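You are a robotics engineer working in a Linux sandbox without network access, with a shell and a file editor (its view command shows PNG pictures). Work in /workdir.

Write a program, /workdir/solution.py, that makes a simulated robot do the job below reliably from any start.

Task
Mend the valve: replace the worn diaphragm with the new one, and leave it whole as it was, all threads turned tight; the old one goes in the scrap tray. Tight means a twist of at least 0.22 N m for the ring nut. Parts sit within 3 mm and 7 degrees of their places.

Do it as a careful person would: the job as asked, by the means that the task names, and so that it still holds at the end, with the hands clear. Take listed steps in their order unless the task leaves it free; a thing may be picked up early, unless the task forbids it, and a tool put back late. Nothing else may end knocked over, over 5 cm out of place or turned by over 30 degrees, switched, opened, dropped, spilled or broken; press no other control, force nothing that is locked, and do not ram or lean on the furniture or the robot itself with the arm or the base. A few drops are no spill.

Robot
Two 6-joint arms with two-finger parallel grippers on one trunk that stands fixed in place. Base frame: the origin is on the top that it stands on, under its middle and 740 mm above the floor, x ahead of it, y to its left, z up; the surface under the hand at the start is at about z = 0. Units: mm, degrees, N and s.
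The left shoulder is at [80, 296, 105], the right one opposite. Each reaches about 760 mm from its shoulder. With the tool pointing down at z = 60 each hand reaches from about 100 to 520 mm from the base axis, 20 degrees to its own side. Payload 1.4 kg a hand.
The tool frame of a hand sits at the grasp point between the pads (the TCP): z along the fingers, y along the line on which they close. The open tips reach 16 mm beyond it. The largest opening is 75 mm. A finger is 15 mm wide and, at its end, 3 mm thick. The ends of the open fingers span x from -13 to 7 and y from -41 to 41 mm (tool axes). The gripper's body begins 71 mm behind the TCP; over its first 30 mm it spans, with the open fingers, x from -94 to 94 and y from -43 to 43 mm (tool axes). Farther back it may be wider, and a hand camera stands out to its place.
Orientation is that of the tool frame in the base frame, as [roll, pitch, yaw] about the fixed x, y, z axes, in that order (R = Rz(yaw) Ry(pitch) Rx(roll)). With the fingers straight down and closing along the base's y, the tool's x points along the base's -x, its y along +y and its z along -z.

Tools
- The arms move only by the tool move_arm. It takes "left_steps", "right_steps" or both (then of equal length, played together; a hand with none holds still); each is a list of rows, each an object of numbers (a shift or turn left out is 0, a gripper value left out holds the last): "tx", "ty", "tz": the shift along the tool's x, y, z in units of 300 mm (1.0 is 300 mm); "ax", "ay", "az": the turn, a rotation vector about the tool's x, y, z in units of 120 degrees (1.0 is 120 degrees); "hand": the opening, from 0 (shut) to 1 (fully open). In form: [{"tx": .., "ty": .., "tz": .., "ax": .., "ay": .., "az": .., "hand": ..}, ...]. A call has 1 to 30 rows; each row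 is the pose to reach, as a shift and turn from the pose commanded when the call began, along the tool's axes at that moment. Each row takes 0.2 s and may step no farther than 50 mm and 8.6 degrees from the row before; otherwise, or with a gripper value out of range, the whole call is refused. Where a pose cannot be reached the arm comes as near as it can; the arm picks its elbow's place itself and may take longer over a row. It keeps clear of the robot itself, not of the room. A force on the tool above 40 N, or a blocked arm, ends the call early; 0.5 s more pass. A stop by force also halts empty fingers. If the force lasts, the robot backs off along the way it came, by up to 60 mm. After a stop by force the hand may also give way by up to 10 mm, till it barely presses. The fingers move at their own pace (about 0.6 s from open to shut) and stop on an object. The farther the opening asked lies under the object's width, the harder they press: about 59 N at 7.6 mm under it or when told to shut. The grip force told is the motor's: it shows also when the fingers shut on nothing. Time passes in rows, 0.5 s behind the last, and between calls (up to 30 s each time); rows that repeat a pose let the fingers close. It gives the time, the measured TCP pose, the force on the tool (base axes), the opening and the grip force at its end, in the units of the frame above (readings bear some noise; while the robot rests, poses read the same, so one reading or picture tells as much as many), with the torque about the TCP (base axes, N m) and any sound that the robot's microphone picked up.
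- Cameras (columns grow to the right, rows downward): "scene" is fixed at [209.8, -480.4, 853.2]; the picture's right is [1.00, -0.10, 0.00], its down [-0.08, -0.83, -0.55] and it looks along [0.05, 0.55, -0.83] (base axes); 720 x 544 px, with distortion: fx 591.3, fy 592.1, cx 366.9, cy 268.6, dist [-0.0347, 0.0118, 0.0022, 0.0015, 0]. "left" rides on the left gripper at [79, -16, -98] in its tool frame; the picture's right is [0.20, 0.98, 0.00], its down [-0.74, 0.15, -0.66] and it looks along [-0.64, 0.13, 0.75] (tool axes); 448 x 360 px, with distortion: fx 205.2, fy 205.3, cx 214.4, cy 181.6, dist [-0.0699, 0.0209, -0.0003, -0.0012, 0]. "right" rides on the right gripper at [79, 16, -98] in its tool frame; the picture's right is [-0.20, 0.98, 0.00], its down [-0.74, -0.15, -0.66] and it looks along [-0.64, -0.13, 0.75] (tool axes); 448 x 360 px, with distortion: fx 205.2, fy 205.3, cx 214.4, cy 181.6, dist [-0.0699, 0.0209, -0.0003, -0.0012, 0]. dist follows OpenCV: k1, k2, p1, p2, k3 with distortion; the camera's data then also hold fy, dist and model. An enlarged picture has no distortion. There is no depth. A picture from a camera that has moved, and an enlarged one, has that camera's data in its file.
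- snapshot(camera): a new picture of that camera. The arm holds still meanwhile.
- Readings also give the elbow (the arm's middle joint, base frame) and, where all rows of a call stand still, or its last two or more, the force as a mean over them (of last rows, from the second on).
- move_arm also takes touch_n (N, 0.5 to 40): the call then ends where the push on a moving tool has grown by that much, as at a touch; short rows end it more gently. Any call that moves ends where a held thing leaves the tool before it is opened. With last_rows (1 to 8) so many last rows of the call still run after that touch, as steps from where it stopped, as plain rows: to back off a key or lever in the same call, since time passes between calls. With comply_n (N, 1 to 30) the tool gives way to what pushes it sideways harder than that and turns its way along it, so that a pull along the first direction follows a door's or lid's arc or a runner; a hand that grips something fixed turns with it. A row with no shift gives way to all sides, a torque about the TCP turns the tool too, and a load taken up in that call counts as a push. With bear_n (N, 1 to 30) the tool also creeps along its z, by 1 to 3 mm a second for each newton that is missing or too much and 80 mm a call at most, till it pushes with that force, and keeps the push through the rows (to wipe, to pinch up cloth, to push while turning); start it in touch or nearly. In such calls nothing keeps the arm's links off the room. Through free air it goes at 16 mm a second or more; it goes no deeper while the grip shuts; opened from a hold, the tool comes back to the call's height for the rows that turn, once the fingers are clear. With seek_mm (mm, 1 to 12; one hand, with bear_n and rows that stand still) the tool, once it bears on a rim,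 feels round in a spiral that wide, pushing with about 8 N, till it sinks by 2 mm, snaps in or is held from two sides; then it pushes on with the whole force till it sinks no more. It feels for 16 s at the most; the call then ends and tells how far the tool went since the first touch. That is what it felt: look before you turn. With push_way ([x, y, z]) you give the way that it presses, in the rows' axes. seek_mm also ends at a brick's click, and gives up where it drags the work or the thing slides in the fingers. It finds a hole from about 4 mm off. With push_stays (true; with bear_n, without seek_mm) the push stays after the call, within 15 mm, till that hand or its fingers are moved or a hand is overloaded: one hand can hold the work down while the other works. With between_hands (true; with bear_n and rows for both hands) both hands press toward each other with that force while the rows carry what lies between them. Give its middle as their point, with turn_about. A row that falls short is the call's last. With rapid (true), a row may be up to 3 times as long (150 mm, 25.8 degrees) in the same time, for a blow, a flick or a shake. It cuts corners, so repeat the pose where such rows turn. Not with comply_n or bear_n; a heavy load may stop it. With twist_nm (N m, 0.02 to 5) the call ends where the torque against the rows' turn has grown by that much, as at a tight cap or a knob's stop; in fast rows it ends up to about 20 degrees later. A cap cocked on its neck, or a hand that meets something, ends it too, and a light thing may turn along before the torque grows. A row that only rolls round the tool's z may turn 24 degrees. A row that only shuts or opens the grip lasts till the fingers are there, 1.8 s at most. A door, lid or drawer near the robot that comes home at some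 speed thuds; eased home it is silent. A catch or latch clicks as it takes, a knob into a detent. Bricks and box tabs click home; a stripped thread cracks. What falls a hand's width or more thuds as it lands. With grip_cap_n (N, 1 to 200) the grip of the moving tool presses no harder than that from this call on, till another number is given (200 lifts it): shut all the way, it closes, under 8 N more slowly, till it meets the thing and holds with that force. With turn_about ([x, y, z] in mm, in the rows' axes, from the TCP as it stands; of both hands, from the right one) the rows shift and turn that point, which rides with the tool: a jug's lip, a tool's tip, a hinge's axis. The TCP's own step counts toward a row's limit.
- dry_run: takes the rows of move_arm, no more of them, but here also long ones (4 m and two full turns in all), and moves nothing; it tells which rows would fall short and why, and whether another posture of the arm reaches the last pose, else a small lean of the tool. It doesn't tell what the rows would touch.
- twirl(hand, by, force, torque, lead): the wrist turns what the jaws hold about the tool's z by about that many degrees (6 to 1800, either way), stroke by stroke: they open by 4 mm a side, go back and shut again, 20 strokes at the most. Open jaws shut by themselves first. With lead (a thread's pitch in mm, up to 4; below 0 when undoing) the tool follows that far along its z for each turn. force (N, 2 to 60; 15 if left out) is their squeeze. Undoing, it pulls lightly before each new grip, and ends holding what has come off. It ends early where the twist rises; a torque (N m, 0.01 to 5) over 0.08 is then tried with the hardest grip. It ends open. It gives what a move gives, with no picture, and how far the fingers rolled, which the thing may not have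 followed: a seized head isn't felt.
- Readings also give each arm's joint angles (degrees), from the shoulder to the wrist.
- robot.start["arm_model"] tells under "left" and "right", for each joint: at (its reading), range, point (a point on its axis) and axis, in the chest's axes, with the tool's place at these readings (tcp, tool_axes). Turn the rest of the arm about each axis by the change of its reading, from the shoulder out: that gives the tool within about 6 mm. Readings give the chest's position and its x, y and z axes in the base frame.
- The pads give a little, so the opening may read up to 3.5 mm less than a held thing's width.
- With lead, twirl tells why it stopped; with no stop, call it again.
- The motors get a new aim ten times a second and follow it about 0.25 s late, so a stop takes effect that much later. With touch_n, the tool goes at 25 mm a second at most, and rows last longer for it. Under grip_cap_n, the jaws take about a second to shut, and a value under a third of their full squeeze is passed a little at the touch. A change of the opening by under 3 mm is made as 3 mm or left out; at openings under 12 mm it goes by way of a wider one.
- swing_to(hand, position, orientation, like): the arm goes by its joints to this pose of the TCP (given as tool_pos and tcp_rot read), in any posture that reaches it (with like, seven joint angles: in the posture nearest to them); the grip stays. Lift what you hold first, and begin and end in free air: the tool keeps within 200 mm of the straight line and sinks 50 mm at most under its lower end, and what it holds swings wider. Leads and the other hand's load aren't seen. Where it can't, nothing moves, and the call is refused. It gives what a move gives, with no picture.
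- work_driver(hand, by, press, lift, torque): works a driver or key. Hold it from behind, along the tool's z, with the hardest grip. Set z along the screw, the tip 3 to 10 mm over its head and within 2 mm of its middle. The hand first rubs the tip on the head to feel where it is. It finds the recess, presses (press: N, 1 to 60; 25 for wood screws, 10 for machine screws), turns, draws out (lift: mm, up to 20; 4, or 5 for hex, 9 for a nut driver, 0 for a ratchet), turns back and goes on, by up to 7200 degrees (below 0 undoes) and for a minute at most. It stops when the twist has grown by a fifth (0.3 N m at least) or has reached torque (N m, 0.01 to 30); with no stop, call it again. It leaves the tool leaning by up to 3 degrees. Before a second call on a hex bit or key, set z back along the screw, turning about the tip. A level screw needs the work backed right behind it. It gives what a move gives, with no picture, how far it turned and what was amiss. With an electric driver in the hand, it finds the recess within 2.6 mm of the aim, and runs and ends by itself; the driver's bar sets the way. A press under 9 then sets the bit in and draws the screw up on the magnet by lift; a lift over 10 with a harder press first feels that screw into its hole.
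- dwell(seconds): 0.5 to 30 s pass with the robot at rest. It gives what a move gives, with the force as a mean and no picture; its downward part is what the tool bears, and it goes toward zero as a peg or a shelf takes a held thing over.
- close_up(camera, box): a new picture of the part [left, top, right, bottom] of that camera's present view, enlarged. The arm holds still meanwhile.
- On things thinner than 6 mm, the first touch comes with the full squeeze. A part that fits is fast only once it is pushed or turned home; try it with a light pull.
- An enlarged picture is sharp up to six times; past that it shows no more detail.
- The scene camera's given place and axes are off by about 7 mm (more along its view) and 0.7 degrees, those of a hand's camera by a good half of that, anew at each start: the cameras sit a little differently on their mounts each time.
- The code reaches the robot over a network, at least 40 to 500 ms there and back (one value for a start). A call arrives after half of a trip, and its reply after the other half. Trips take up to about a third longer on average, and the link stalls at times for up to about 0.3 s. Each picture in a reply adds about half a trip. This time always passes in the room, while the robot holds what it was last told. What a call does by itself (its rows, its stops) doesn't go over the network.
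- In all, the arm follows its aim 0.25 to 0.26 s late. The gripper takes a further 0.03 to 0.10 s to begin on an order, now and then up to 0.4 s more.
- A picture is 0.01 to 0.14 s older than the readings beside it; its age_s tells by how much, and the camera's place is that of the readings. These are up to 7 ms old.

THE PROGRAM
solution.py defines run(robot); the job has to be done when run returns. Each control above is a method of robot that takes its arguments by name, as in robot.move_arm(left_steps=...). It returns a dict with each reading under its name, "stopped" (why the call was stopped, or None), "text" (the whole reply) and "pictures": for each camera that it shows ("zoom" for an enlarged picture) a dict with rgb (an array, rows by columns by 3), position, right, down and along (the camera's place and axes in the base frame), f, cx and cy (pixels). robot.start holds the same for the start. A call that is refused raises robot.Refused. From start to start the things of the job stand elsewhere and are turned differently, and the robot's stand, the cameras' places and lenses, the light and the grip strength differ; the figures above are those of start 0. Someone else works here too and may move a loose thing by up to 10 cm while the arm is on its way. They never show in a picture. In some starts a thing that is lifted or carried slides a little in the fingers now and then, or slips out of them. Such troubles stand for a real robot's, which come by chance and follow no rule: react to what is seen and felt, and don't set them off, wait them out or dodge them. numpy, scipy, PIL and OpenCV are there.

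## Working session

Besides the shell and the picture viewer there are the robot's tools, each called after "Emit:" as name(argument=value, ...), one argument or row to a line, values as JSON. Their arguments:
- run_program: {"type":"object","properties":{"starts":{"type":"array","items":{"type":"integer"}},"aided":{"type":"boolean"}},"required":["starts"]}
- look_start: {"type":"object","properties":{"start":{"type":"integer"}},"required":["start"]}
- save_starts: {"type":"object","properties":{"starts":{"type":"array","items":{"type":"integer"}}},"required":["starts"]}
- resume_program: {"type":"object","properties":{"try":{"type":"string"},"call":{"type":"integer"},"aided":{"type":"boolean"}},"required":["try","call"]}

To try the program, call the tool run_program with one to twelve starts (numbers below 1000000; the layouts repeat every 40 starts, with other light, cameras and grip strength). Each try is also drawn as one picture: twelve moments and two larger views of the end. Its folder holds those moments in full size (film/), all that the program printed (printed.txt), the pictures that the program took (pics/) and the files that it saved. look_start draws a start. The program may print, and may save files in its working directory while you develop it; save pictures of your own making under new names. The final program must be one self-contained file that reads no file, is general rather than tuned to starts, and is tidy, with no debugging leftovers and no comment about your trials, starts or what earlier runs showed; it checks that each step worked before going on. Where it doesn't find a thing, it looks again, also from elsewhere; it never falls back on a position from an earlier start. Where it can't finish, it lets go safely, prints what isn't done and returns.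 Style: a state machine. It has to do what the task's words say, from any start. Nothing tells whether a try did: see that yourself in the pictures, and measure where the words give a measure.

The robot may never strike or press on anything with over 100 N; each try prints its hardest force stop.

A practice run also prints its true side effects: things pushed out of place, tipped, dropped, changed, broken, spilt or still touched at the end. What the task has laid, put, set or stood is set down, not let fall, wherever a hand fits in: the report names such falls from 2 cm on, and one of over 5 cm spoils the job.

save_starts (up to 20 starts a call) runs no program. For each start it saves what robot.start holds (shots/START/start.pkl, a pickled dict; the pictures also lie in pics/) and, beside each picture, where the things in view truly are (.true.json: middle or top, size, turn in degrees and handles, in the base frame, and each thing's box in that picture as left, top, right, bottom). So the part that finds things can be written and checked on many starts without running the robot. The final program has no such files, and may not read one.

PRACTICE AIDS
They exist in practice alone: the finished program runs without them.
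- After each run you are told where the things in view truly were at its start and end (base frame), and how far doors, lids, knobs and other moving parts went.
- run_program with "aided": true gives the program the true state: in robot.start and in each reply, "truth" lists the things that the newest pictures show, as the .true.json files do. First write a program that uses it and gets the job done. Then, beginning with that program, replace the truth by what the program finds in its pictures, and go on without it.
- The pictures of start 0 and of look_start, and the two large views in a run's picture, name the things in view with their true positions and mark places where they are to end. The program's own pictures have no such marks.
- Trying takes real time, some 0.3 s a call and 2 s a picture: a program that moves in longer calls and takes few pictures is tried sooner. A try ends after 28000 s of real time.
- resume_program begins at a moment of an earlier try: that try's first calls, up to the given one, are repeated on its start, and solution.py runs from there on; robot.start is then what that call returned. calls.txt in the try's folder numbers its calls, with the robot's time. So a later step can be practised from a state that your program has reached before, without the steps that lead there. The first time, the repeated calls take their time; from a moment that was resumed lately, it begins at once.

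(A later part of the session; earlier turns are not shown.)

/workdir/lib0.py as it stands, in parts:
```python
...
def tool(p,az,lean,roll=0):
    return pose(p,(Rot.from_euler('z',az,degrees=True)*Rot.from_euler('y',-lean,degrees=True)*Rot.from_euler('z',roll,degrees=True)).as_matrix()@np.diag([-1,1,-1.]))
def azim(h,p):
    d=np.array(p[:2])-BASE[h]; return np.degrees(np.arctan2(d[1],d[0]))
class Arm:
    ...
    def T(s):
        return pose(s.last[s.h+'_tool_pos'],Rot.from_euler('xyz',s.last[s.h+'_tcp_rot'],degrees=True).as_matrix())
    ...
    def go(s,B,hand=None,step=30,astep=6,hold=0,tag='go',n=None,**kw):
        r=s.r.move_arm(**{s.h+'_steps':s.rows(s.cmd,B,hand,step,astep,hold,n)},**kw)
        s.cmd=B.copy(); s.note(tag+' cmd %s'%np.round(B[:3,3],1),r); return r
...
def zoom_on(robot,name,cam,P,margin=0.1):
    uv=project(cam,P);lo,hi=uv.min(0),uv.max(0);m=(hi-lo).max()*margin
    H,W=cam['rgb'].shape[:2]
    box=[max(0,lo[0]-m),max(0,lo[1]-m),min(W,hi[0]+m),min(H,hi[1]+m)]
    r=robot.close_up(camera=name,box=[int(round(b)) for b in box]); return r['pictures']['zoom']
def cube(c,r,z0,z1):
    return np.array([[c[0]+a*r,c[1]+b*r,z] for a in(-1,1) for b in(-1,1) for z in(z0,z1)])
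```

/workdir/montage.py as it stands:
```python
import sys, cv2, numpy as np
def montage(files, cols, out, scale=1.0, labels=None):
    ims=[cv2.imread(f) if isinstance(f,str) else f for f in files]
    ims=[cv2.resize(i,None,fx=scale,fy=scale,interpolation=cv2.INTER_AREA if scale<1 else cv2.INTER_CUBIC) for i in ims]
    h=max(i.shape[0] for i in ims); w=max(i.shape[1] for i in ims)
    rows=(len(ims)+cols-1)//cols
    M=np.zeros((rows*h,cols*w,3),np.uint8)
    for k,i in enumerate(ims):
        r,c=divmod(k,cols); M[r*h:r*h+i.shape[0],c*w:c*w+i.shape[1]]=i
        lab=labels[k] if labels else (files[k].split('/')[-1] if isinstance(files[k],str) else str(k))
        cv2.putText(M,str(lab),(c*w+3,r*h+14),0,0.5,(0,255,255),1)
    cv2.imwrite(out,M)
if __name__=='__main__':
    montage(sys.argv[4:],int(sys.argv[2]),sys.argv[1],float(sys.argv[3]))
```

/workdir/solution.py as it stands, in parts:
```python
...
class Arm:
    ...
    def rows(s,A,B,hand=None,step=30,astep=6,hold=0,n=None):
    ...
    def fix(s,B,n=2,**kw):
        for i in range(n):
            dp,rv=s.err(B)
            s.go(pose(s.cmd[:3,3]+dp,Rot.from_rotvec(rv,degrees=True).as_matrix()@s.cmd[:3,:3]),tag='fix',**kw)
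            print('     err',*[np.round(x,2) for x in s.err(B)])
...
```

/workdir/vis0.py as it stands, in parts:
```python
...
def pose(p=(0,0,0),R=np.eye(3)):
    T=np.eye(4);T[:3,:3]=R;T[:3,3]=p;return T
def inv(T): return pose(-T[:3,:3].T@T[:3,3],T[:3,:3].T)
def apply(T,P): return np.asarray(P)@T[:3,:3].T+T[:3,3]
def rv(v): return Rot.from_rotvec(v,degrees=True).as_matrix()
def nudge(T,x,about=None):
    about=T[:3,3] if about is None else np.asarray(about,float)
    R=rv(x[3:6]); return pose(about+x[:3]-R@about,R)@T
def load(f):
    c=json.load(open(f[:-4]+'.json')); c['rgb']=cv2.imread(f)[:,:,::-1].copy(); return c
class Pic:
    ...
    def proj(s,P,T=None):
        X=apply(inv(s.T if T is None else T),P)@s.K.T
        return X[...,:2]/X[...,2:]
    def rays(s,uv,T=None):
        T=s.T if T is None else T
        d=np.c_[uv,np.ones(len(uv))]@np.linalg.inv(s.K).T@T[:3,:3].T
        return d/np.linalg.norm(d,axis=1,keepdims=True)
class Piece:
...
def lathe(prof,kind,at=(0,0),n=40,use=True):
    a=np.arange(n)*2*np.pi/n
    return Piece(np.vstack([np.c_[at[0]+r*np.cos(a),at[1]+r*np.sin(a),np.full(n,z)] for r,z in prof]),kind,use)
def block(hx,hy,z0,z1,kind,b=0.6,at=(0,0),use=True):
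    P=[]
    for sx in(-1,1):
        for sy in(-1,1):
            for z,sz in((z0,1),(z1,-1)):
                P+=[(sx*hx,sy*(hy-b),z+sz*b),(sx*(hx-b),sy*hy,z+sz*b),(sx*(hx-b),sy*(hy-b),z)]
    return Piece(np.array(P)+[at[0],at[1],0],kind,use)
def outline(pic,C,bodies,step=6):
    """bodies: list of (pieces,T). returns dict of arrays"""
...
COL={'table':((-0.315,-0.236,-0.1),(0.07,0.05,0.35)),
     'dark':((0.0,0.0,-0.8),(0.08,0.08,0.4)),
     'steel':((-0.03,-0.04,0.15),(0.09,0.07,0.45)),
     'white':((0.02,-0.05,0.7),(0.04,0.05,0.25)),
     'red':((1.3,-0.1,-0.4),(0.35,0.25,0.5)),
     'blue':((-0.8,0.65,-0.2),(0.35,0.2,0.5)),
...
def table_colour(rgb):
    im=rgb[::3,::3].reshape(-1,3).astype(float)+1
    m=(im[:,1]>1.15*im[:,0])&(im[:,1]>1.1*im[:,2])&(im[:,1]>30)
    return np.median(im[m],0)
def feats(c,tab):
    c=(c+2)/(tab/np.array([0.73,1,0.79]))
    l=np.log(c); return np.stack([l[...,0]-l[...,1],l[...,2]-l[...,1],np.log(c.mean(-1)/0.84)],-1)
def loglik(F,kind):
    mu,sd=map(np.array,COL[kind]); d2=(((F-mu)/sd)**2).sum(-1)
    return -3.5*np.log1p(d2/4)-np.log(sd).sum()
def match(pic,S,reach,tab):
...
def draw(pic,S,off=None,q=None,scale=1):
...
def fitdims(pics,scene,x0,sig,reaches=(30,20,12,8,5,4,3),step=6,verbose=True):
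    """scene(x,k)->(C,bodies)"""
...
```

View /workdir/view/m.png

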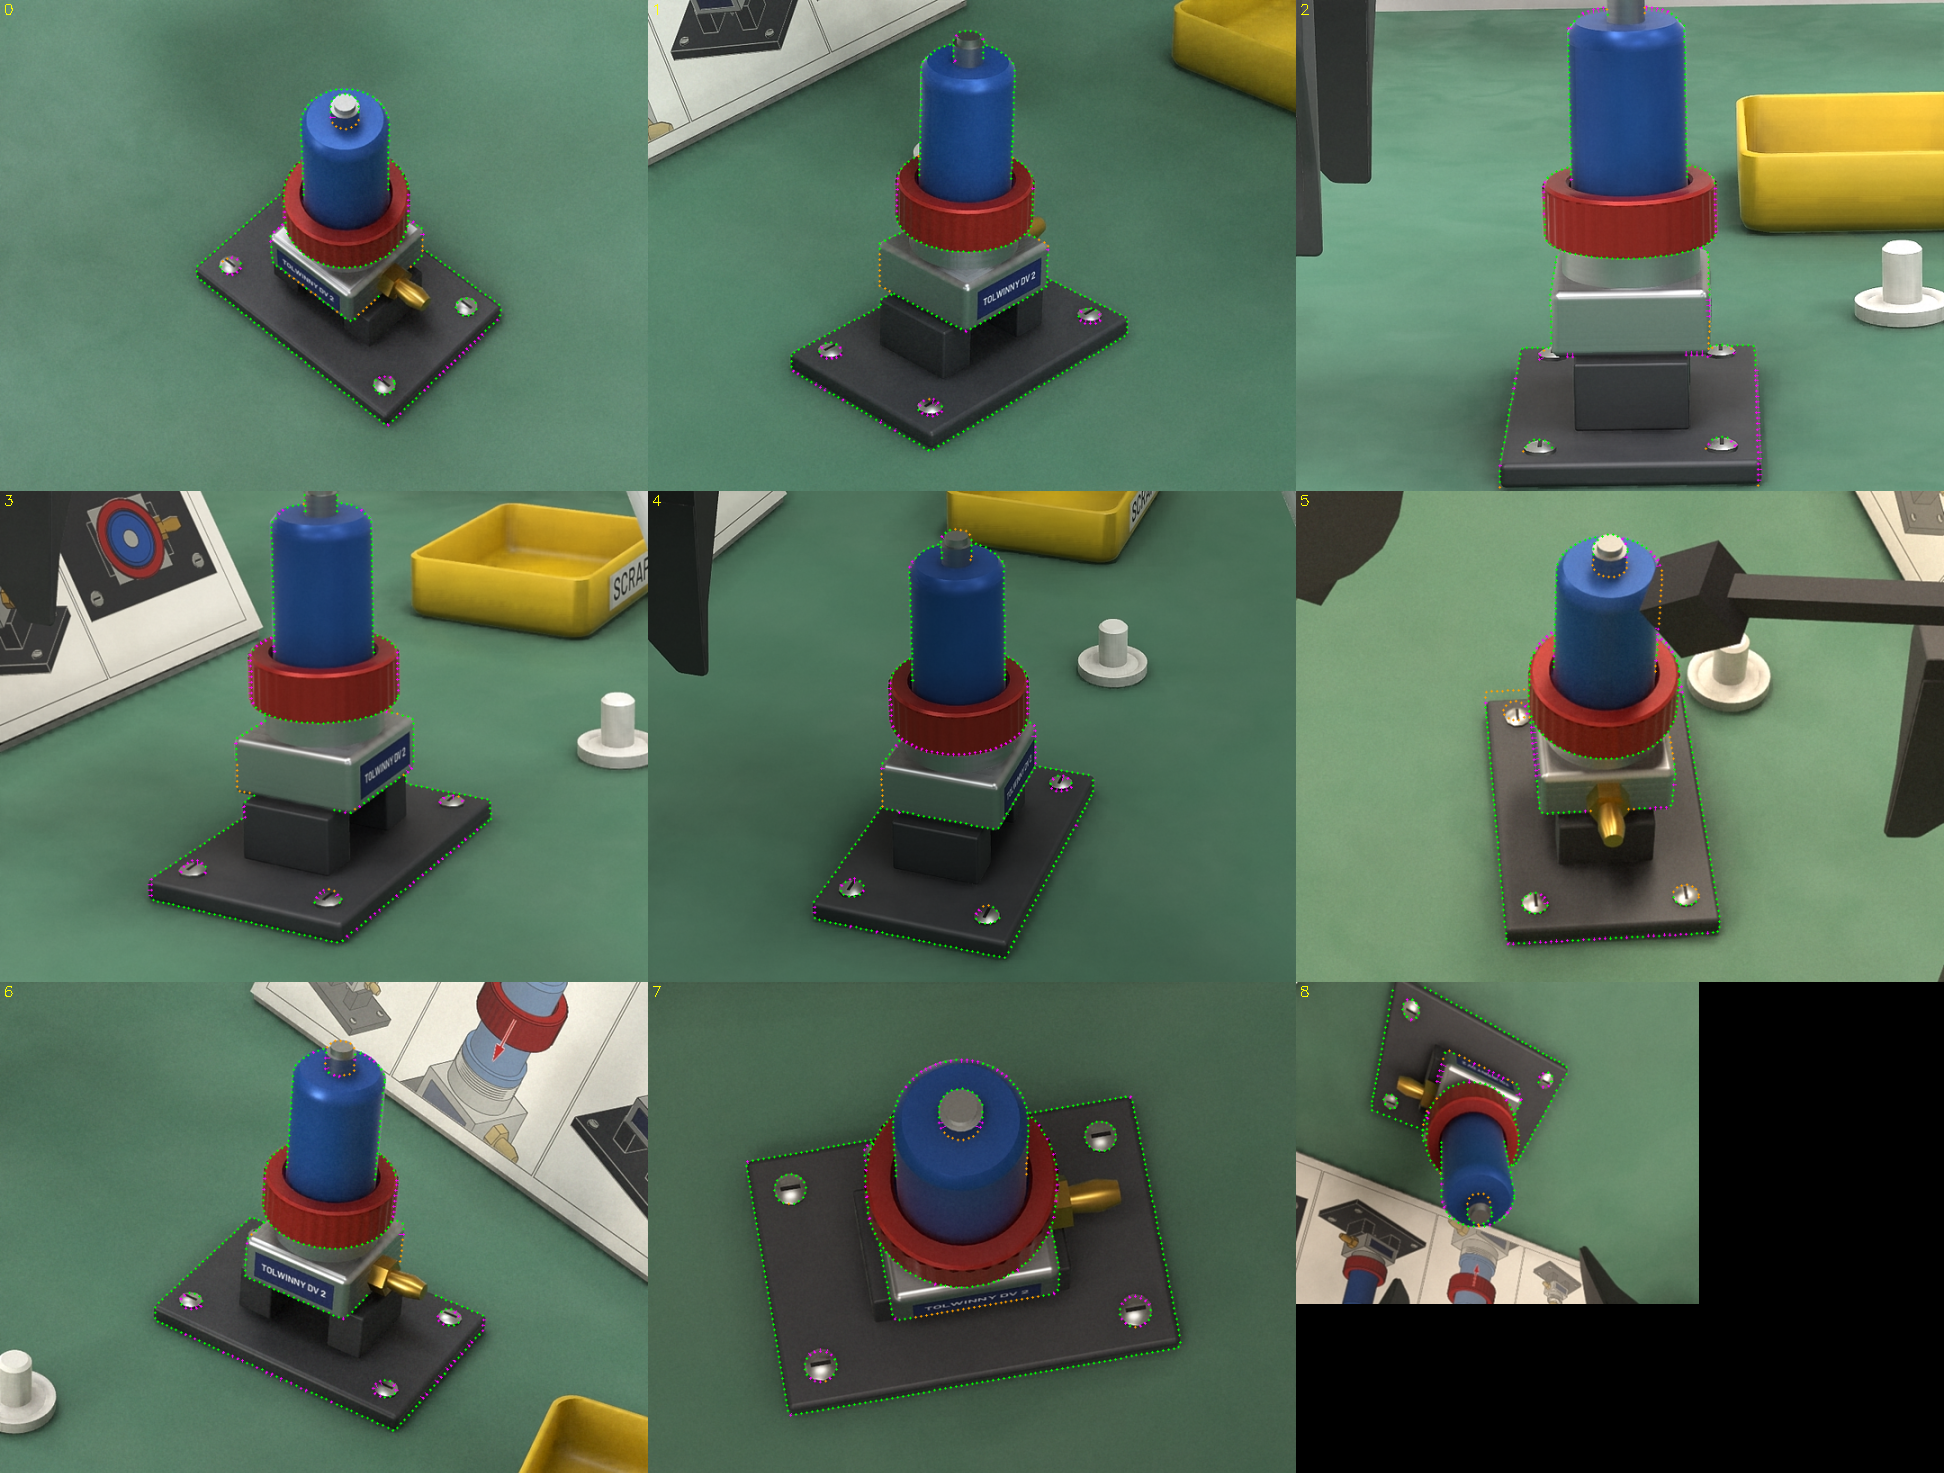

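```bash
cd /workdir; cat > main.py <<'E'
def run(robot):
    h='left';a=Arm(robot,h);sc=robot.start['pictures']['scene']
    for k,(roll,hand) in enumerate([(0,1),(-45,1),(-90,1),(45,1),(90,1),(90,0.3),(0,0.0)]):
        a.go(tool([300,420,90],azim(h,[300,420]),0,roll),hand=hand,hold=3)
        p=a.T()[:3,3]
        zoom_on(robot,'scene',sc,cube(p,55,p[2]-25,p[2]+115),0.0)
        if k in (0,5,6):
            cam=robot.snapshot(camera=h)['pictures'][h]
            robot.close_up(camera=h,box=[120,100,330,270])
E
cat lib0.py main.py > solution.py
```

```text
(no output)
```

Emit:
run_program(
  starts=[30],
)

```text
start 30: the program ran to its end; ended at 30 s after 20 calls; force stops 0; side effects: none; picture: runs/006_start30/film.png
truly, at the start (base frame, mm): new diaphragm middle [251.0, 59.0, 13.0], turned 116.0 degrees; air cylinder middle [310.0, 200.0, 107.0], turned -90.0 degrees; ring nut middle [310.0, 200.0, 72.0], turned -90.0 degrees; scrap tray top [370.0, -130.0, 4.0], turned -90.0 degrees; scrap tray middle [370.0, -130.0, 16.0], turned -90.0 degrees; leaflet middle [584.0, 189.0, 133.0], turned -96.0 degrees
truly, at the end (base frame, mm): new diaphragm middle [251.0, 59.0, 13.0], turned 116.0 degrees; air cylinder middle [310.0, 200.0, 107.0], turned -90.0 degrees; ring nut middle [310.0, 200.0, 72.0], turned -90.0 degrees; scrap tray top [370.0, -130.0, 4.0], turned -90.0 degrees; scrap tray middle [370.0, -130.0, 16.0], turned -90.0 degrees; leaflet middle [584.0, 189.0, 133.0], turned -96.0 degrees
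[2.5] go cmd [300. 420.  90.]: pos [298.2, 421.2, 90.4] rot [179.8, -0.5, -153.0] F [3.9, 2.0, 1.4] M [0.02, 0.04, 0.0] w 75.0 g 0.0 q [-26.9, 9.5, 0.0, 102.3, 68.7, 90.2, 0.1] stop None pics []
     ["left joints allow a turn about the tool's z of: [120.0, -120.0]"]
[6.7] go cmd [300. 420.  90.]: pos [300.5, 421.8, 89.2] rot [-179.9, -0.2, 162.4] F [3.2, 0.7, 0.6] M [-0.03, 0.02, 0.01] w 75.0 g 0.1 q [-21.0, 7.4, 0.0, 104.8, 67.9, 90.0, -38.6] stop None pics []
     ["left joints allow a turn about the tool's z of: [80.0, -170.0]"]
[10.1] go cmd [300. 420.  90.]: pos [301.3, 420.6, 89.1] rot [-179.9, 0.0, 117.2] F [2.3, 1.2, 1.2] M [0.03, -0.02, 0.08] w 75.0 g 0.0 q [-17.3, 1.1, 0.0, 111.7, 67.3, 90.0, -80.1] stop None pics []
     ["left joints allow a turn about the tool's z of: [30.0, -210.0]"]
[16.6] go cmd [300. 420.  90.]: pos [301.0, 419.5, 88.6] rot [179.8, -0.1, -109.2] F [2.5, 1.6, 0.4] M [-0.01, 0.03, -0.01] w 75.0 g 0.1 q [-32.2, 7.3, 0.0, 105.2, 67.8, 90.1, 38.7] stop None pics []
     ["left joints allow a turn about the tool's z of: [170.0, -80.0]"]
[20.0] go cmd [300. 420.  90.]: pos [303.3, 420.1, 89.1] rot [-180.0, 0.2, -63.9] F [3.4, 1.0, 0.8] M [0.01, 0.01, -0.03] w 75.0 g 0.1 q [-35.3, 1.3, 0.0, 111.4, 67.3, 90.2, 80.8] stop None pics []
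     ["left joints allow a turn about the tool's z of: [210.0, -30.0]"]
[22.4] go cmd [300. 420.  90.]: pos [302.2, 419.1, 88.5] rot [179.9, 0.2, -63.8] F [3.1, 2.0, 0.8] M [-0.01, -0.02, -0.01] w 22.6 g 0.0 q [-35.4, 1.1, 0.0, 111.7, 67.2, 90.2, 80.8] stop None pics []
     ["left joints allow a turn about the tool's z of: [210.0, -30.0]"]
[28.1] go cmd [300. 420.  90.]: pos [297.9, 418.5, 89.4] rot [179.9, 0.1, -152.8] F [-2.6, -0.2, -1.3] M [0.02, 0.02, 0.03] w 0.0 g 41.6 q [-26.6, 8.7, 0.0, 103.3, 67.9, 90.1, 0.6] stop None pics []
     ["left joints allow a turn about the tool's z of: [120.0, -120.0]"]
```

```bash
cd /workdir; d=$(ls -d runs/* | tail -1); ls $d/pics; python3 montage.py view/m.png 4 0.68 $(ls $d/pics/*.png | grep -v 000_)
```

```text
000_left.json
000_left.png
000_right.json
000_right.png
000_scene.json
000_scene.png
002_zoom.json
002_zoom.png
003_left.json
003_left.png
004_zoom.json
004_zoom.png
007_zoom.json
007_zoom.png
009_zoom.json
009_zoom.png
012_zoom.json
012_zoom.png
014_zoom.json
014_zoom.png
017_zoom.json
017_zoom.png
018_left.json
018_left.png
019_zoom.json
019_zoom.png
022_zoom.json
022_zoom.png
023_left.json
023_left.png
024_zoom.json
024_zoom.png
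```

View /workdir/view/m.png

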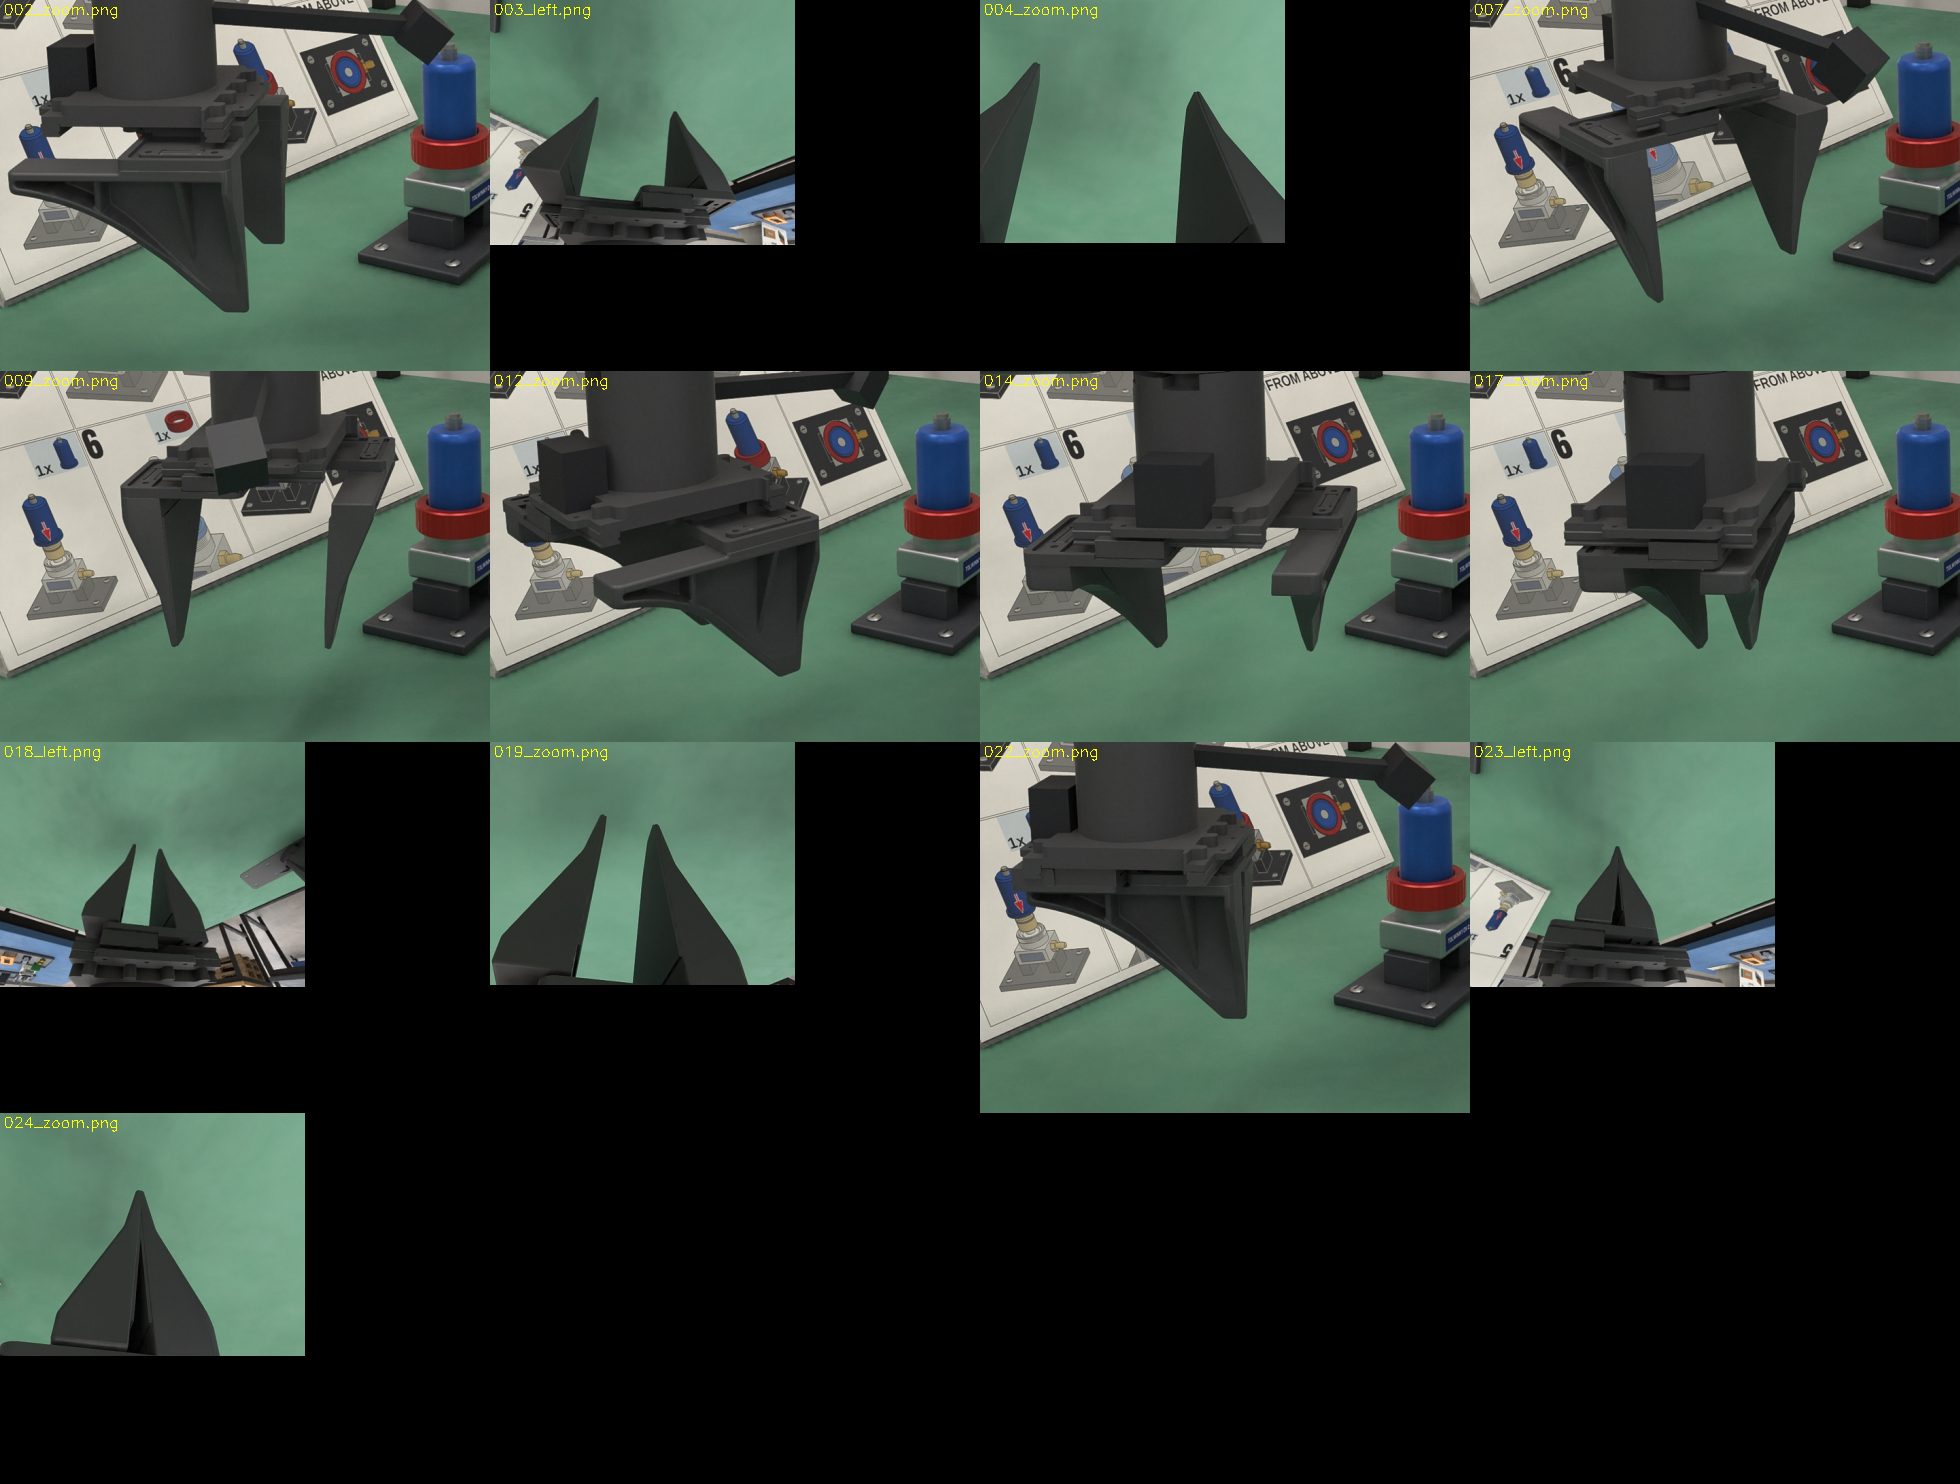

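```bash
cd /workdir; cat >> vis0.py <<'E'
def coarse(pic,C,bodies,span,tab,body=None,step=8):
    """image shift that best lays the outline on the picture"""
    S=outline(pic,C,bodies,step)
    if body is not None:
        m=np.isin(S['body'],body); S={k:v[m] for k,v in S.items()}
    F=feats(pic.im[::2,::2],tab); L=np.array([loglik(F,k) for k in COL]); names=list(COL)
    P=np.exp(L-L.max(0)); P/=P.sum(0); P=np.array([cv2.GaussianBlur(p,(0,0),1.2) for p in P])
    g=np.arange(-span,span+1,3); D=np.stack(np.meshgrid(g,g),-1).reshape(-1,2)
    def at(kinds,xy):
        xy=np.round((xy[None]+D[:,None])/2).astype(int)
        ok=(xy[...,0]>=0)&(xy[...,0]<P.shape[2])&(xy[...,1]>=0)&(xy[...,1]<P.shape[1])
        return P[np.array([names.index(k) for k in kinds])[None],xy[...,1].clip(0,P.shape[1]-1),xy[...,0].clip(0,P.shape[2]-1)]*ok
    sc=(at(S['ins'],S['uv']-4*S['n'])*(0.5*at(S['out'],S['uv']+4*S['n'])+0.5*(1-at(S['ins'],S['uv']+4*S['n'])))).mean(1)
    j=sc.argmax(); c=S['P'].mean(0); u=pic.proj(c[None],C)
    d=np.linalg.norm(c-C[:3,3]); seen=C[:3,3]+pic.rays(u+D[j],C)[0]*d
    return seen-c,sc[j]
E
cat > dims2.py <<'E'
from vis0 import *
from montage import montage
import re,pickle
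d='runs/006_start30/'
R=[(eval(m[0]),eval(m[1]),float(m[2])) for m in re.findall(r'pos (\[.*?\]) rot (\[.*?\]).*? w ([\d.]+)',open(d+'printed.txt').read())]
TT=[pose(p,Rot.from_euler('xyz',r,degrees=True).as_matrix()) for p,r,w in R]
views=[('002',0),('007',1),('009',2),('012',3),('014',4),('017',5),('022',6),('004',0),('019',5),('024',6)]
pics=[Pic(load(d+'pics/%s_zoom.png'%n)) for n,k in views]
D=dict(a0=-3,a1=7,at=3,b0=-20,b1=7,bt=6,bi=0.3,c0=-50,c1=7,ct=14,ci=1,tb=1.0,zb=0.)
names=list(D);nd=len(names)
def model(d,w):
    P=[]
    for s in(-1,1):
        def sec(x0,x1,yi,yo,z): return [(x,s*(w/2+y),z) for x in(x0,x1) for y in(yi,yo)]
        P.append(Piece(sec(d['a0']+d['tb'],d['a1']-d['tb'],0.2,d['at']-.4,16)+sec(d['a0']-.3,d['a1'],0,d['at'],15)+sec(d['b0'],d['b1'],d['bi'],d['bt'],d['zb']),'dark'))
        P.append(Piece(sec(d['b0'],d['b1'],d['bi'],d['bt'],d['zb'])+sec(d['c0'],d['c1'],d['ci'],d['ct'],-30),'dark'))
        P.append(Piece(sec(d['c0']-3,d['c1']+2,d['ci']-1,d['ct']+3,-29)+sec(-80,9,0,30,-70),'dark',use=False))
    return P
def scene(x,k):
    j=views[k][1];g=min(k,7);v=x[nd+6*g:nd+6*g+6]
    T=TT[j]@pose(v[:3],rv(v[3:]))
    return pics[k].T,[(model(dict(zip(names,x[:nd])),R[j][2]),T)]
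scene.active=lambda i,k: i<nd or (i-nd)//6==min(k,7)
x0=np.r_[[D[n] for n in names],np.zeros(48)]
for k in range(8):
    C,B=scene(x0,k); sh,sc=coarse(pics[k],C,B,70,table_colour(pics[k].rgb)); print(sh.round(1),sc)
    x0[nd+6*k:nd+6*k+3]=B[0][1][:3,:3].T@sh
sig=np.r_[np.full(nd,3.),np.tile([10,10,10,2,2,2],7),[3,3,3,.3,.3,.3]]
sig[names.index('a1')]=0.02
x,sd,data=fitdims(pics,scene,x0,sig,(20,20,14,14,10,8,6,4,3,3),step=3)
for n,v,s in zip(names,x,sd): print(n,round(v,2),round(s,2),end='; ')
np.set_printoptions(suppress=True);print();print(x[nd:].reshape(-1,6).round(2))
def crop(im): return im[200:,150:600] if im.shape[1]>700 else im
montage([crop(draw(p,d[3],d[1],d[2])) for p,d in zip(pics,data)],4,'view/m.png',1.05)
E
time python3 dims2.py
```

```text
[4.1 1.6 3.4] 0.46793190917206745
[4.4 1.3 4.5] 0.4406803458446132
[4.1 0.  6.3] 0.526619090494962
[3.8 1.9 2.5] 0.43880960153612075
[2.8 0.  4.2] 0.34834521797044243
[ 3.  -0.3  5.2] 0.38163733820176743
[4.4 1.3 4.5] 0.4949333417698482
[1.6 0.9 1.7] 0.4738954416018962
20 1573 found 0.83 inl 0.68 med 0.27
20 1571 found 0.84 inl 0.71 med 0.18
14 1571 found 0.82 inl 0.71 med 0.16
14 1578 found 0.82 inl 0.71 med 0.16
10 1578 found 0.80 inl 0.70 med 0.14
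8 1573 found 0.80 inl 0.69 med 0.14
6 1581 found 0.78 inl 0.68 med 0.13
4 1576 found 0.76 inl 0.68 med 0.12
3 1571 found 0.76 inl 0.68 med 0.11
3 1576 found 0.75 inl 0.67 med 0.12
a0 -4.71 0.18; a1 7.0 0.02; at 2.94 0.1; b0 -15.1 0.25; b1 7.0 0.13; bt 4.78 0.1; bi 0.0 0.06; c0 -45.72 0.58; c1 7.21 0.3; ct 11.04 0.2; ci 1.99 0.13; tb 1.06 0.29; zb 3.9 0.2; 
[[-3.25  2.59 -3.3   0.08 -0.64  1.04]
 [-2.54  3.43 -3.36 -0.34 -1.04  0.61]
 [ 0.98  3.36 -4.58 -0.86 -0.28  1.01]
 [-5.93  3.22 -4.72  0.66 -0.52  0.81]
 [-1.64 -1.84 -2.78  0.84  0.09  0.79]
 [-2.7  -1.83 -3.23  0.67  0.21  0.91]
 [-4.91 -2.54 -1.01  0.02 -1.15 -0.15]
 [-1.58  0.03  1.03 -0.39 -0.   -0.15]]
real	0m2.216s
user	0m3.165s
sys	0m0.168s
```

View /workdir/view/m.png

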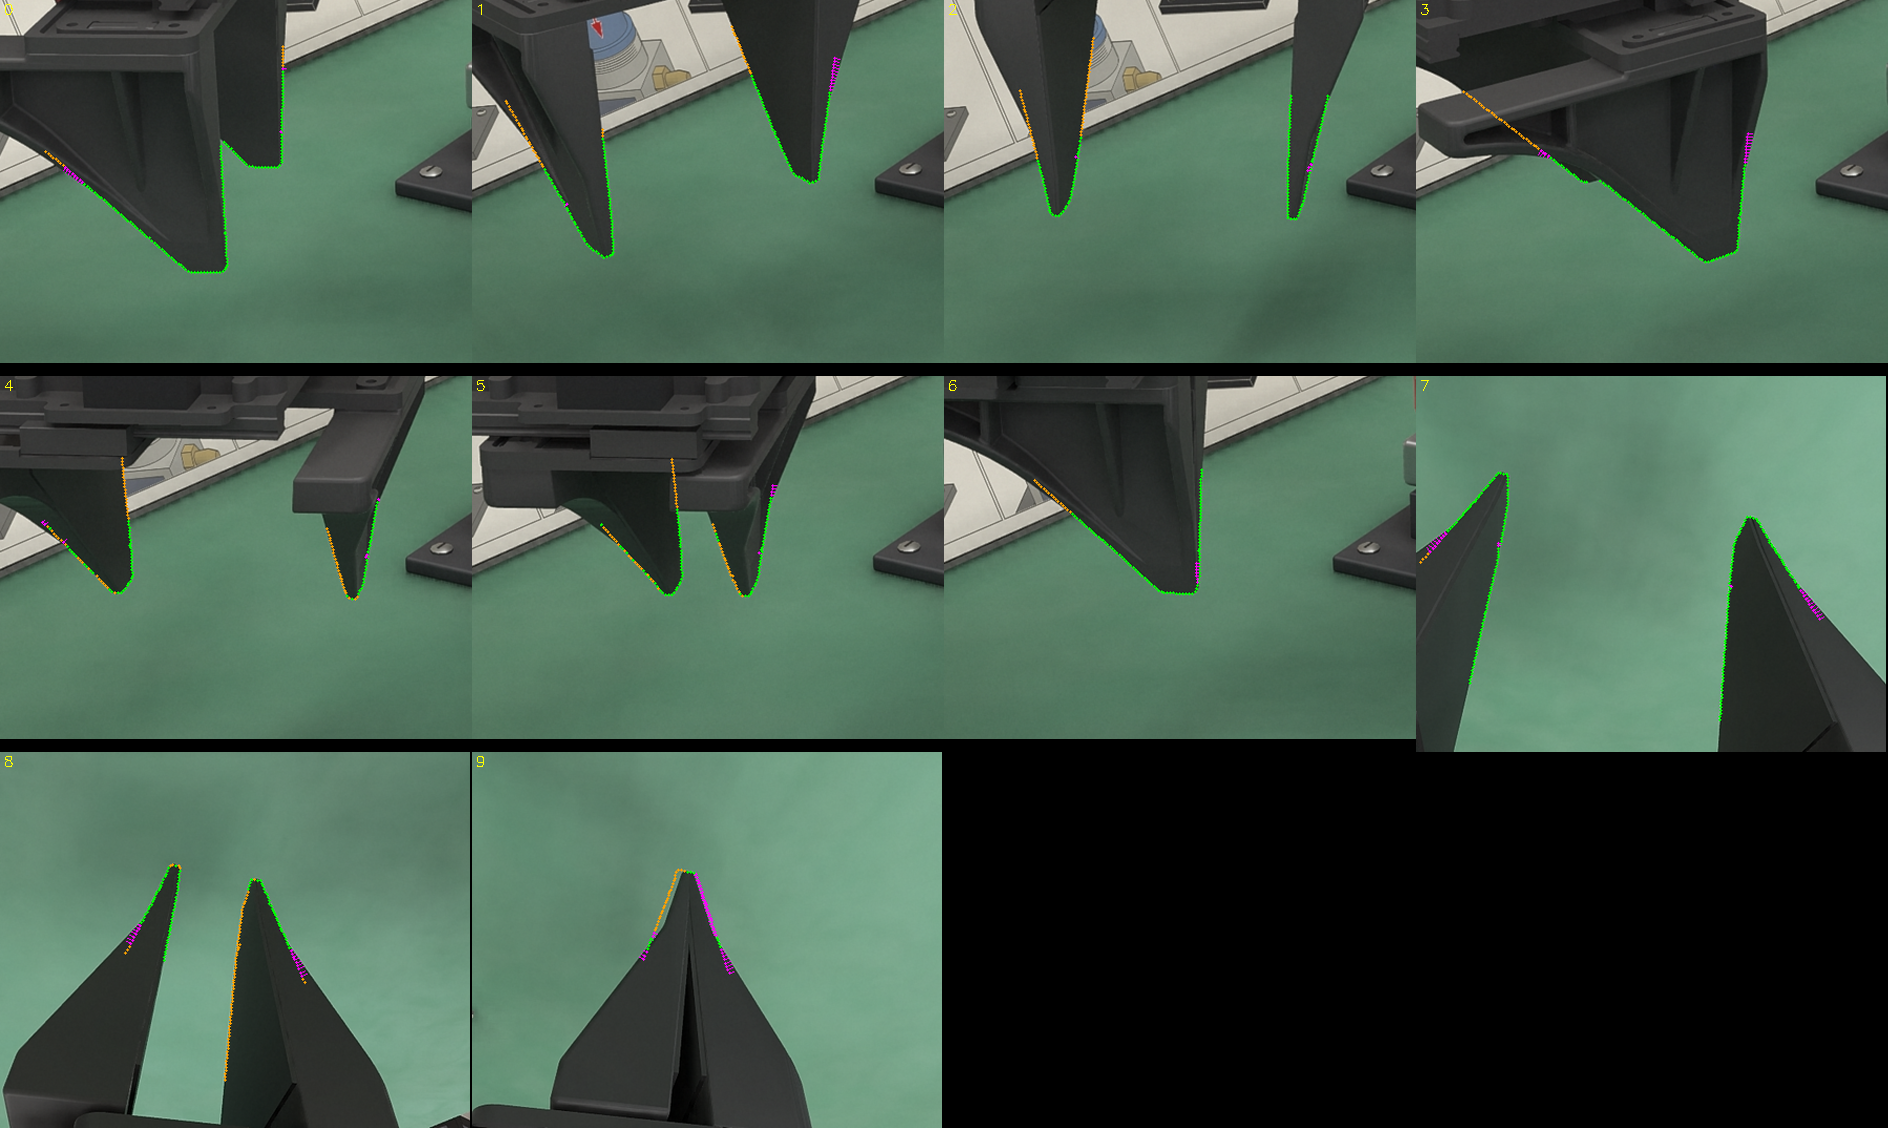

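```bash
cd /workdir; cat > lib1.py <<'E'
np.set_printoptions(suppress=True,precision=2,linewidth=200)
BASE={'left':np.array([60,300.]),'right':np.array([60,-300.])}
def tool(p,az,lean,roll=0):
    return pose(p,(Rot.from_euler('z',az,degrees=True)*Rot.from_euler('y',-lean,degrees=True)*Rot.from_euler('z',roll,degrees=True)).as_matrix()@np.diag([-1,1,-1.]))
def azim(h,p):
    d=np.array(p[:2])-BASE[h]; return np.degrees(np.arctan2(d[1],d[0]))
def diff(A,B): return np.r_[B[:3,3]-A[:3,3],Rot.from_matrix(B[:3,:3]@A[:3,:3].T).as_rotvec(degrees=True)]
def fingers(w,use=True):
    P=[]
    for s in(-1,1):
        def sec(x0,x1,yi,yo,z): return [(x,s*(w/2+y),z) for x in(x0,x1) for y in(yi,yo)]
        P.append(Piece(sec(-3.65,5.95,0.2,2.55,16)+sec(-5,7,0,2.95,15)+sec(-15.1,7,0,4.8,3.9),'dark',use))
        P.append(Piece(sec(-15.1,7,0,4.8,3.9)+sec(-30.4,7.1,1,7.9,-13),'dark',use))
        P.append(Piece(sec(-30.4,7.1,1,7.9,-13)+sec(-65,8,2,24,-50)+sec(-70,8,2,24,-66),'dark',False))
    P.append(block(45,52,-85,-66,'dark',at=(-30,0),use=False))
    return P
BODY=[block(40,60,-0.5,8,'dark'),block(25,25,30,52,'steel',1.5),lathe([(22.3,52),(22.3,63)],'steel',use=False)]
BODY+=[lathe([(4.8,8),(4.8,8.8),(2.9,10.4)],'steel',(a*28,b*48),n=16) for a in(-1,1) for b in(-1,1)]
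BODY+=[block(17.5,7.5,8,30,'dark',at=(0,b*22.5)) for b in(-1,1)]+[block(7,12,33,48,'brass',at=(0,-37),use=False)]
NUT=[lathe([(26.4,0),(27,.6),(27,17.4),(26.4,18)],'red')]
CYL=[lathe([(18.4,9),(18.4,60.5),(15,64.5)],'blue'),lathe([(5.9,64.5),(5.9,72.5),(5,74)],'steel')]
def fit(pics,scene,sig,reaches,x0=None,step=5,dbg=None):
    sig=np.array(sig,float);x=np.zeros(len(sig)) if x0 is None else np.array(x0,float)
    for reach in reaches:
        Hs=np.diag(1/sig**2);data=[]
        for k,p in enumerate(pics):
            C,B=scene(x,k);S=outline(p,C,B,step);off,q=match(p,S,max(3,int(reach*p.f/1000)),p.tab)
            loc=np.zeros_like(S['P'])
            for b,(ps,T) in enumerate(B): m=S['body']==b;loc[m]=apply(inv(T),S['P'][m])
            J=np.zeros((len(off),len(x)))
            for i in range(len(x)):
                C,B=scene(x+1e-3*np.eye(len(x))[i],k);Ts=np.array([T for _,T in B])[S['body']]
                P=np.einsum('nij,nj->ni',Ts[:,:3,:3],loc)+Ts[:,:3,3]
                J[:,i]=((p.proj(P,C)-S['uv'])*S['n']).sum(1)/1e-3
            data.append((J,off,q,S))
        J=np.vstack([d[0] for d in data]);off=np.concatenate([d[1] for d in data]);q=np.concatenate([d[2] for d in data])
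        dx=np.zeros(len(x))
        for it in range(12):
            r=off-J@dx;c=max(0.8,reach*pics[0].f/1000*0.7**it)
            w=(q>0.25)*q/(1+(r/c)**2)**2/max(1,c)**2/4
            H=Hs+(J.T*w)@J;dx=np.linalg.solve(H,(J.T*w)@off-Hs@x)
        x+=dx
    inl=(q>0.25)&(abs(r)<1.5)
    if dbg:
        fit.n=getattr(fit,'n',0)+1
        cv2.imwrite('fit%03d_%s.png'%(fit.n,dbg),np.hstack([draw(p,d[3],d[1],d[2]) for p,d in zip(pics,data)]))
        print('   fit',fit.n,dbg,len(q),'inl %.2f'%inl.mean(),x,'sd',np.sqrt(np.diag(np.linalg.inv(H))))
    return x,inl.mean()
class Hand:
    def __init__(s,robot,h):
        s.r=robot;s.h=h;s.last=robot.start;s.cmd=s.read();s.fix=np.eye(4);s.merr=np.eye(4)
        c=robot.start['pictures'].get(h) if 'pictures' in robot.start else None
        c=c or robot.snapshot(camera=h)['pictures'][h]
        s.cam=c;s.mount=inv(s.read())@Pic(c).T;s.tab=table_colour(c['rgb']);s.quiet=False
    def read(s): return pose(s.last[s.h+'_tool_pos'],Rot.from_euler('xyz',s.last[s.h+'_tcp_rot'],degrees=True).as_matrix())
    def T(s): return s.fix@s.read()
    def C(s): return s.T()@inv(s.merr)@s.mount
    @property
    def w(s): return s.last[s.h+'_gripper_width']
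    def note(s,tag,r):
        h=s.h;s.last=r
        ex=[l for l in r['text'].split('\n') if not l.startswith(('time','left','right','chest'))]
        print(f"[{r['time']:.1f}] {tag}: true {s.T()[:3,3]} F {r[h+'_ft_force']} M {r[h+'_torque']} w {r[h+'_gripper_width']} g {r[h+'_finger_force']} q {r[h+'_joint angles']}",r['stopped'] or '',ex or '')
    def send(s,B,hand=None,step=30,astep=6,hold=0,tag='go',n=None,**kw):
        A=s.cmd;dp=A[:3,:3].T@(B[:3,3]-A[:3,3]); v=Rot.from_matrix(A[:3,:3].T@B[:3,:3]).as_rotvec(degrees=True)
        n=n or max(1,int(np.ceil(max(np.linalg.norm(dp)/step,np.linalg.norm(v)/astep))));rows=[]
        for k in list(range(1,n+1))+[n]*hold:
            d=dict(zip(('tx','ty','tz','ax','ay','az'),map(float,np.r_[dp*k/n/300,v*k/n/120])))
            if hand is not None:d['hand']=hand
            rows.append(d)
        r=s.r.move_arm(**{s.h+'_steps':rows},**kw);s.cmd=B.copy();s.note(tag,r)
        if r['stopped'] or 'bear_n' in kw: s.cmd=s.read()
        return r
    def go(s,B,**kw): return s.send(inv(s.fix)@B,**kw)
    def settle(s,B,n=3,tol=0.7):
        for i in range(n):
            e=diff(s.read(),inv(s.fix)@B)
            if np.linalg.norm(e[:3])<tol and np.linalg.norm(e[3:])<0.7: break
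            s.send(nudge(s.cmd,e),tag='settle')
    def shift(s,d,**kw): return s.send(nudge(s.cmd,np.r_[d,0,0,0]),**kw)
    def grip(s,mm,**kw): return s.send(s.cmd,hand=mm/75,tag='grip',**kw)
    def zoom(s,P,margin=12):
        c=s.cam;X=apply(inv(s.C()),P);uv=cv2.projectPoints(X,np.zeros(3),np.zeros(3),np.array([[c['f'],0,c['cx']],[0,c['fy'],c['cy']],[0,0,1.]]),np.array(c['dist'],float))[0][:,0]
        box=np.r_[np.maximum(uv.min(0)-margin,0),np.minimum(uv.max(0)+margin,[448,360])]
        p=Pic(s.r.close_up(camera=s.h,box=[int(round(b)) for b in box])['pictures']['zoom']);p.tab=s.tab
        if (p.im[...,1]>1.15*p.im[...,0]).mean()>0.15:p.tab=table_colour(p.rgb)
        return p
    def calibrate(s):
        F=fingers(s.w);p=s.zoom(apply(s.T(),np.vstack([f.pts for f in F if f.use])))
        C=s.T()@s.mount
        sh,sc=coarse(p,C,[(F,s.T())],30,p.tab)
        x,inl=fit([p],lambda x,k:(C,[(F,s.T()@pose(x[:3],rv(x[3:])))]),[4,4,4,.3,.3,.3],(25,15,8,4),x0=np.r_[s.T()[:3,:3].T@sh,0,0,0],step=3,dbg='fingers')
        s.merr=pose(x[:3],rv(x[3:]))
    def sight(s,V,extra=(),span=0,top=144):
        p=s.zoom(apply(V,[[a*40,b*60,0] for a in(-1,1) for b in(-1,1)]+[[a*15,b*15,top] for a in(-1,1) for b in(-1,1)]),8+span/3)
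        C=s.C();c=V[:3,3]+[0,0,50];F=fingers(s.w,False);CT=inv(C)@s.T()
        def scene(x,k):
            Cx=nudge(C,x,c);return Cx,[(BODY,V)]+list(extra)+[(F,Cx@CT)]
        x0=np.zeros(6)
        if span: x0[:3]=-coarse(p,C,scene(x0,0)[1],int(span*p.f/200),p.tab)[0]
        x,inl=fit([p],scene,[15,15,15,4,4,4],(40,30,20,12,8,5,4) if span else (20,12,6,4),x0=x0,dbg='valve')
        s.fix=nudge(s.fix,x,c)
        print('SIGHT',json.dumps(dict(h=s.h,q=s.last[s.h+'_joint angles'],read=s.read().tolist(),true=s.T().tolist(),F=s.last[s.h+'_ft_force'],inl=inl)),file=open('sights.txt','a'))
        print('   true-read',diff(s.read(),s.T()))
        return p
def scene_zoom(robot,sc,c,r,z0,z1):
    P=np.array([[c[0]+a*r,c[1]+b*r,z] for a in(-1,1) for b in(-1,1) for z in(z0,z1)]);uv=Pic(sc).proj(P)
    box=np.r_[np.maximum(uv.min(0),0),np.minimum(uv.max(0),[720,544])]
    return robot.close_up(camera='scene',box=[int(round(b)) for b in box])
def truth(r): return {x['name']:(x['centre'],x['size'],x['tilt'],x['yaw']) for x in r['truth'] if 'centre' in x and x['name'] not in('leaflet',)}
E
cat > main.py <<'E'
def run(robot):
    t=truth(robot.start);v=np.array(t['ring nut'][0][:2]);V=pose([*v,0]);sc=robot.start['pictures']['scene']
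    h='left' if v[1]>0 else 'right';a=Hand(robot,h);az=azim(h,v)
    a.calibrate()
    top=[(NUT,V@pose([0,0,63])),(CYL,V@pose([0,0,70]))]
    p=a.T()[:3,3]
    a.go(tool([p[0]-30,p[1],195],0,15))
    a.go(tool([*v,185],az,8))
    a.sight(V,top,span=25)
    B=tool([*v,170],az,4);a.go(B);a.sight(V,top);a.settle(B)
    B=tool([*v,125],az,0);a.go(B);a.sight(V,top);a.settle(B)
    B=tool([*v,84],az,0);a.go(B,step=15);a.sight(V,top);a.settle(B);a.sight(V,top)
    scene_zoom(robot,sc,v,60,0,170)
    r=robot.twirl(hand=h,by=-180,force=30,lead=-2);a.note('twirl',r);a.cmd=a.read()
    a.sight(V,top);print(truth(scene_zoom(robot,sc,v,60,0,170)))
E
cat vis0.py lib1.py main.py > solution.py
```

```text
(no output)
```

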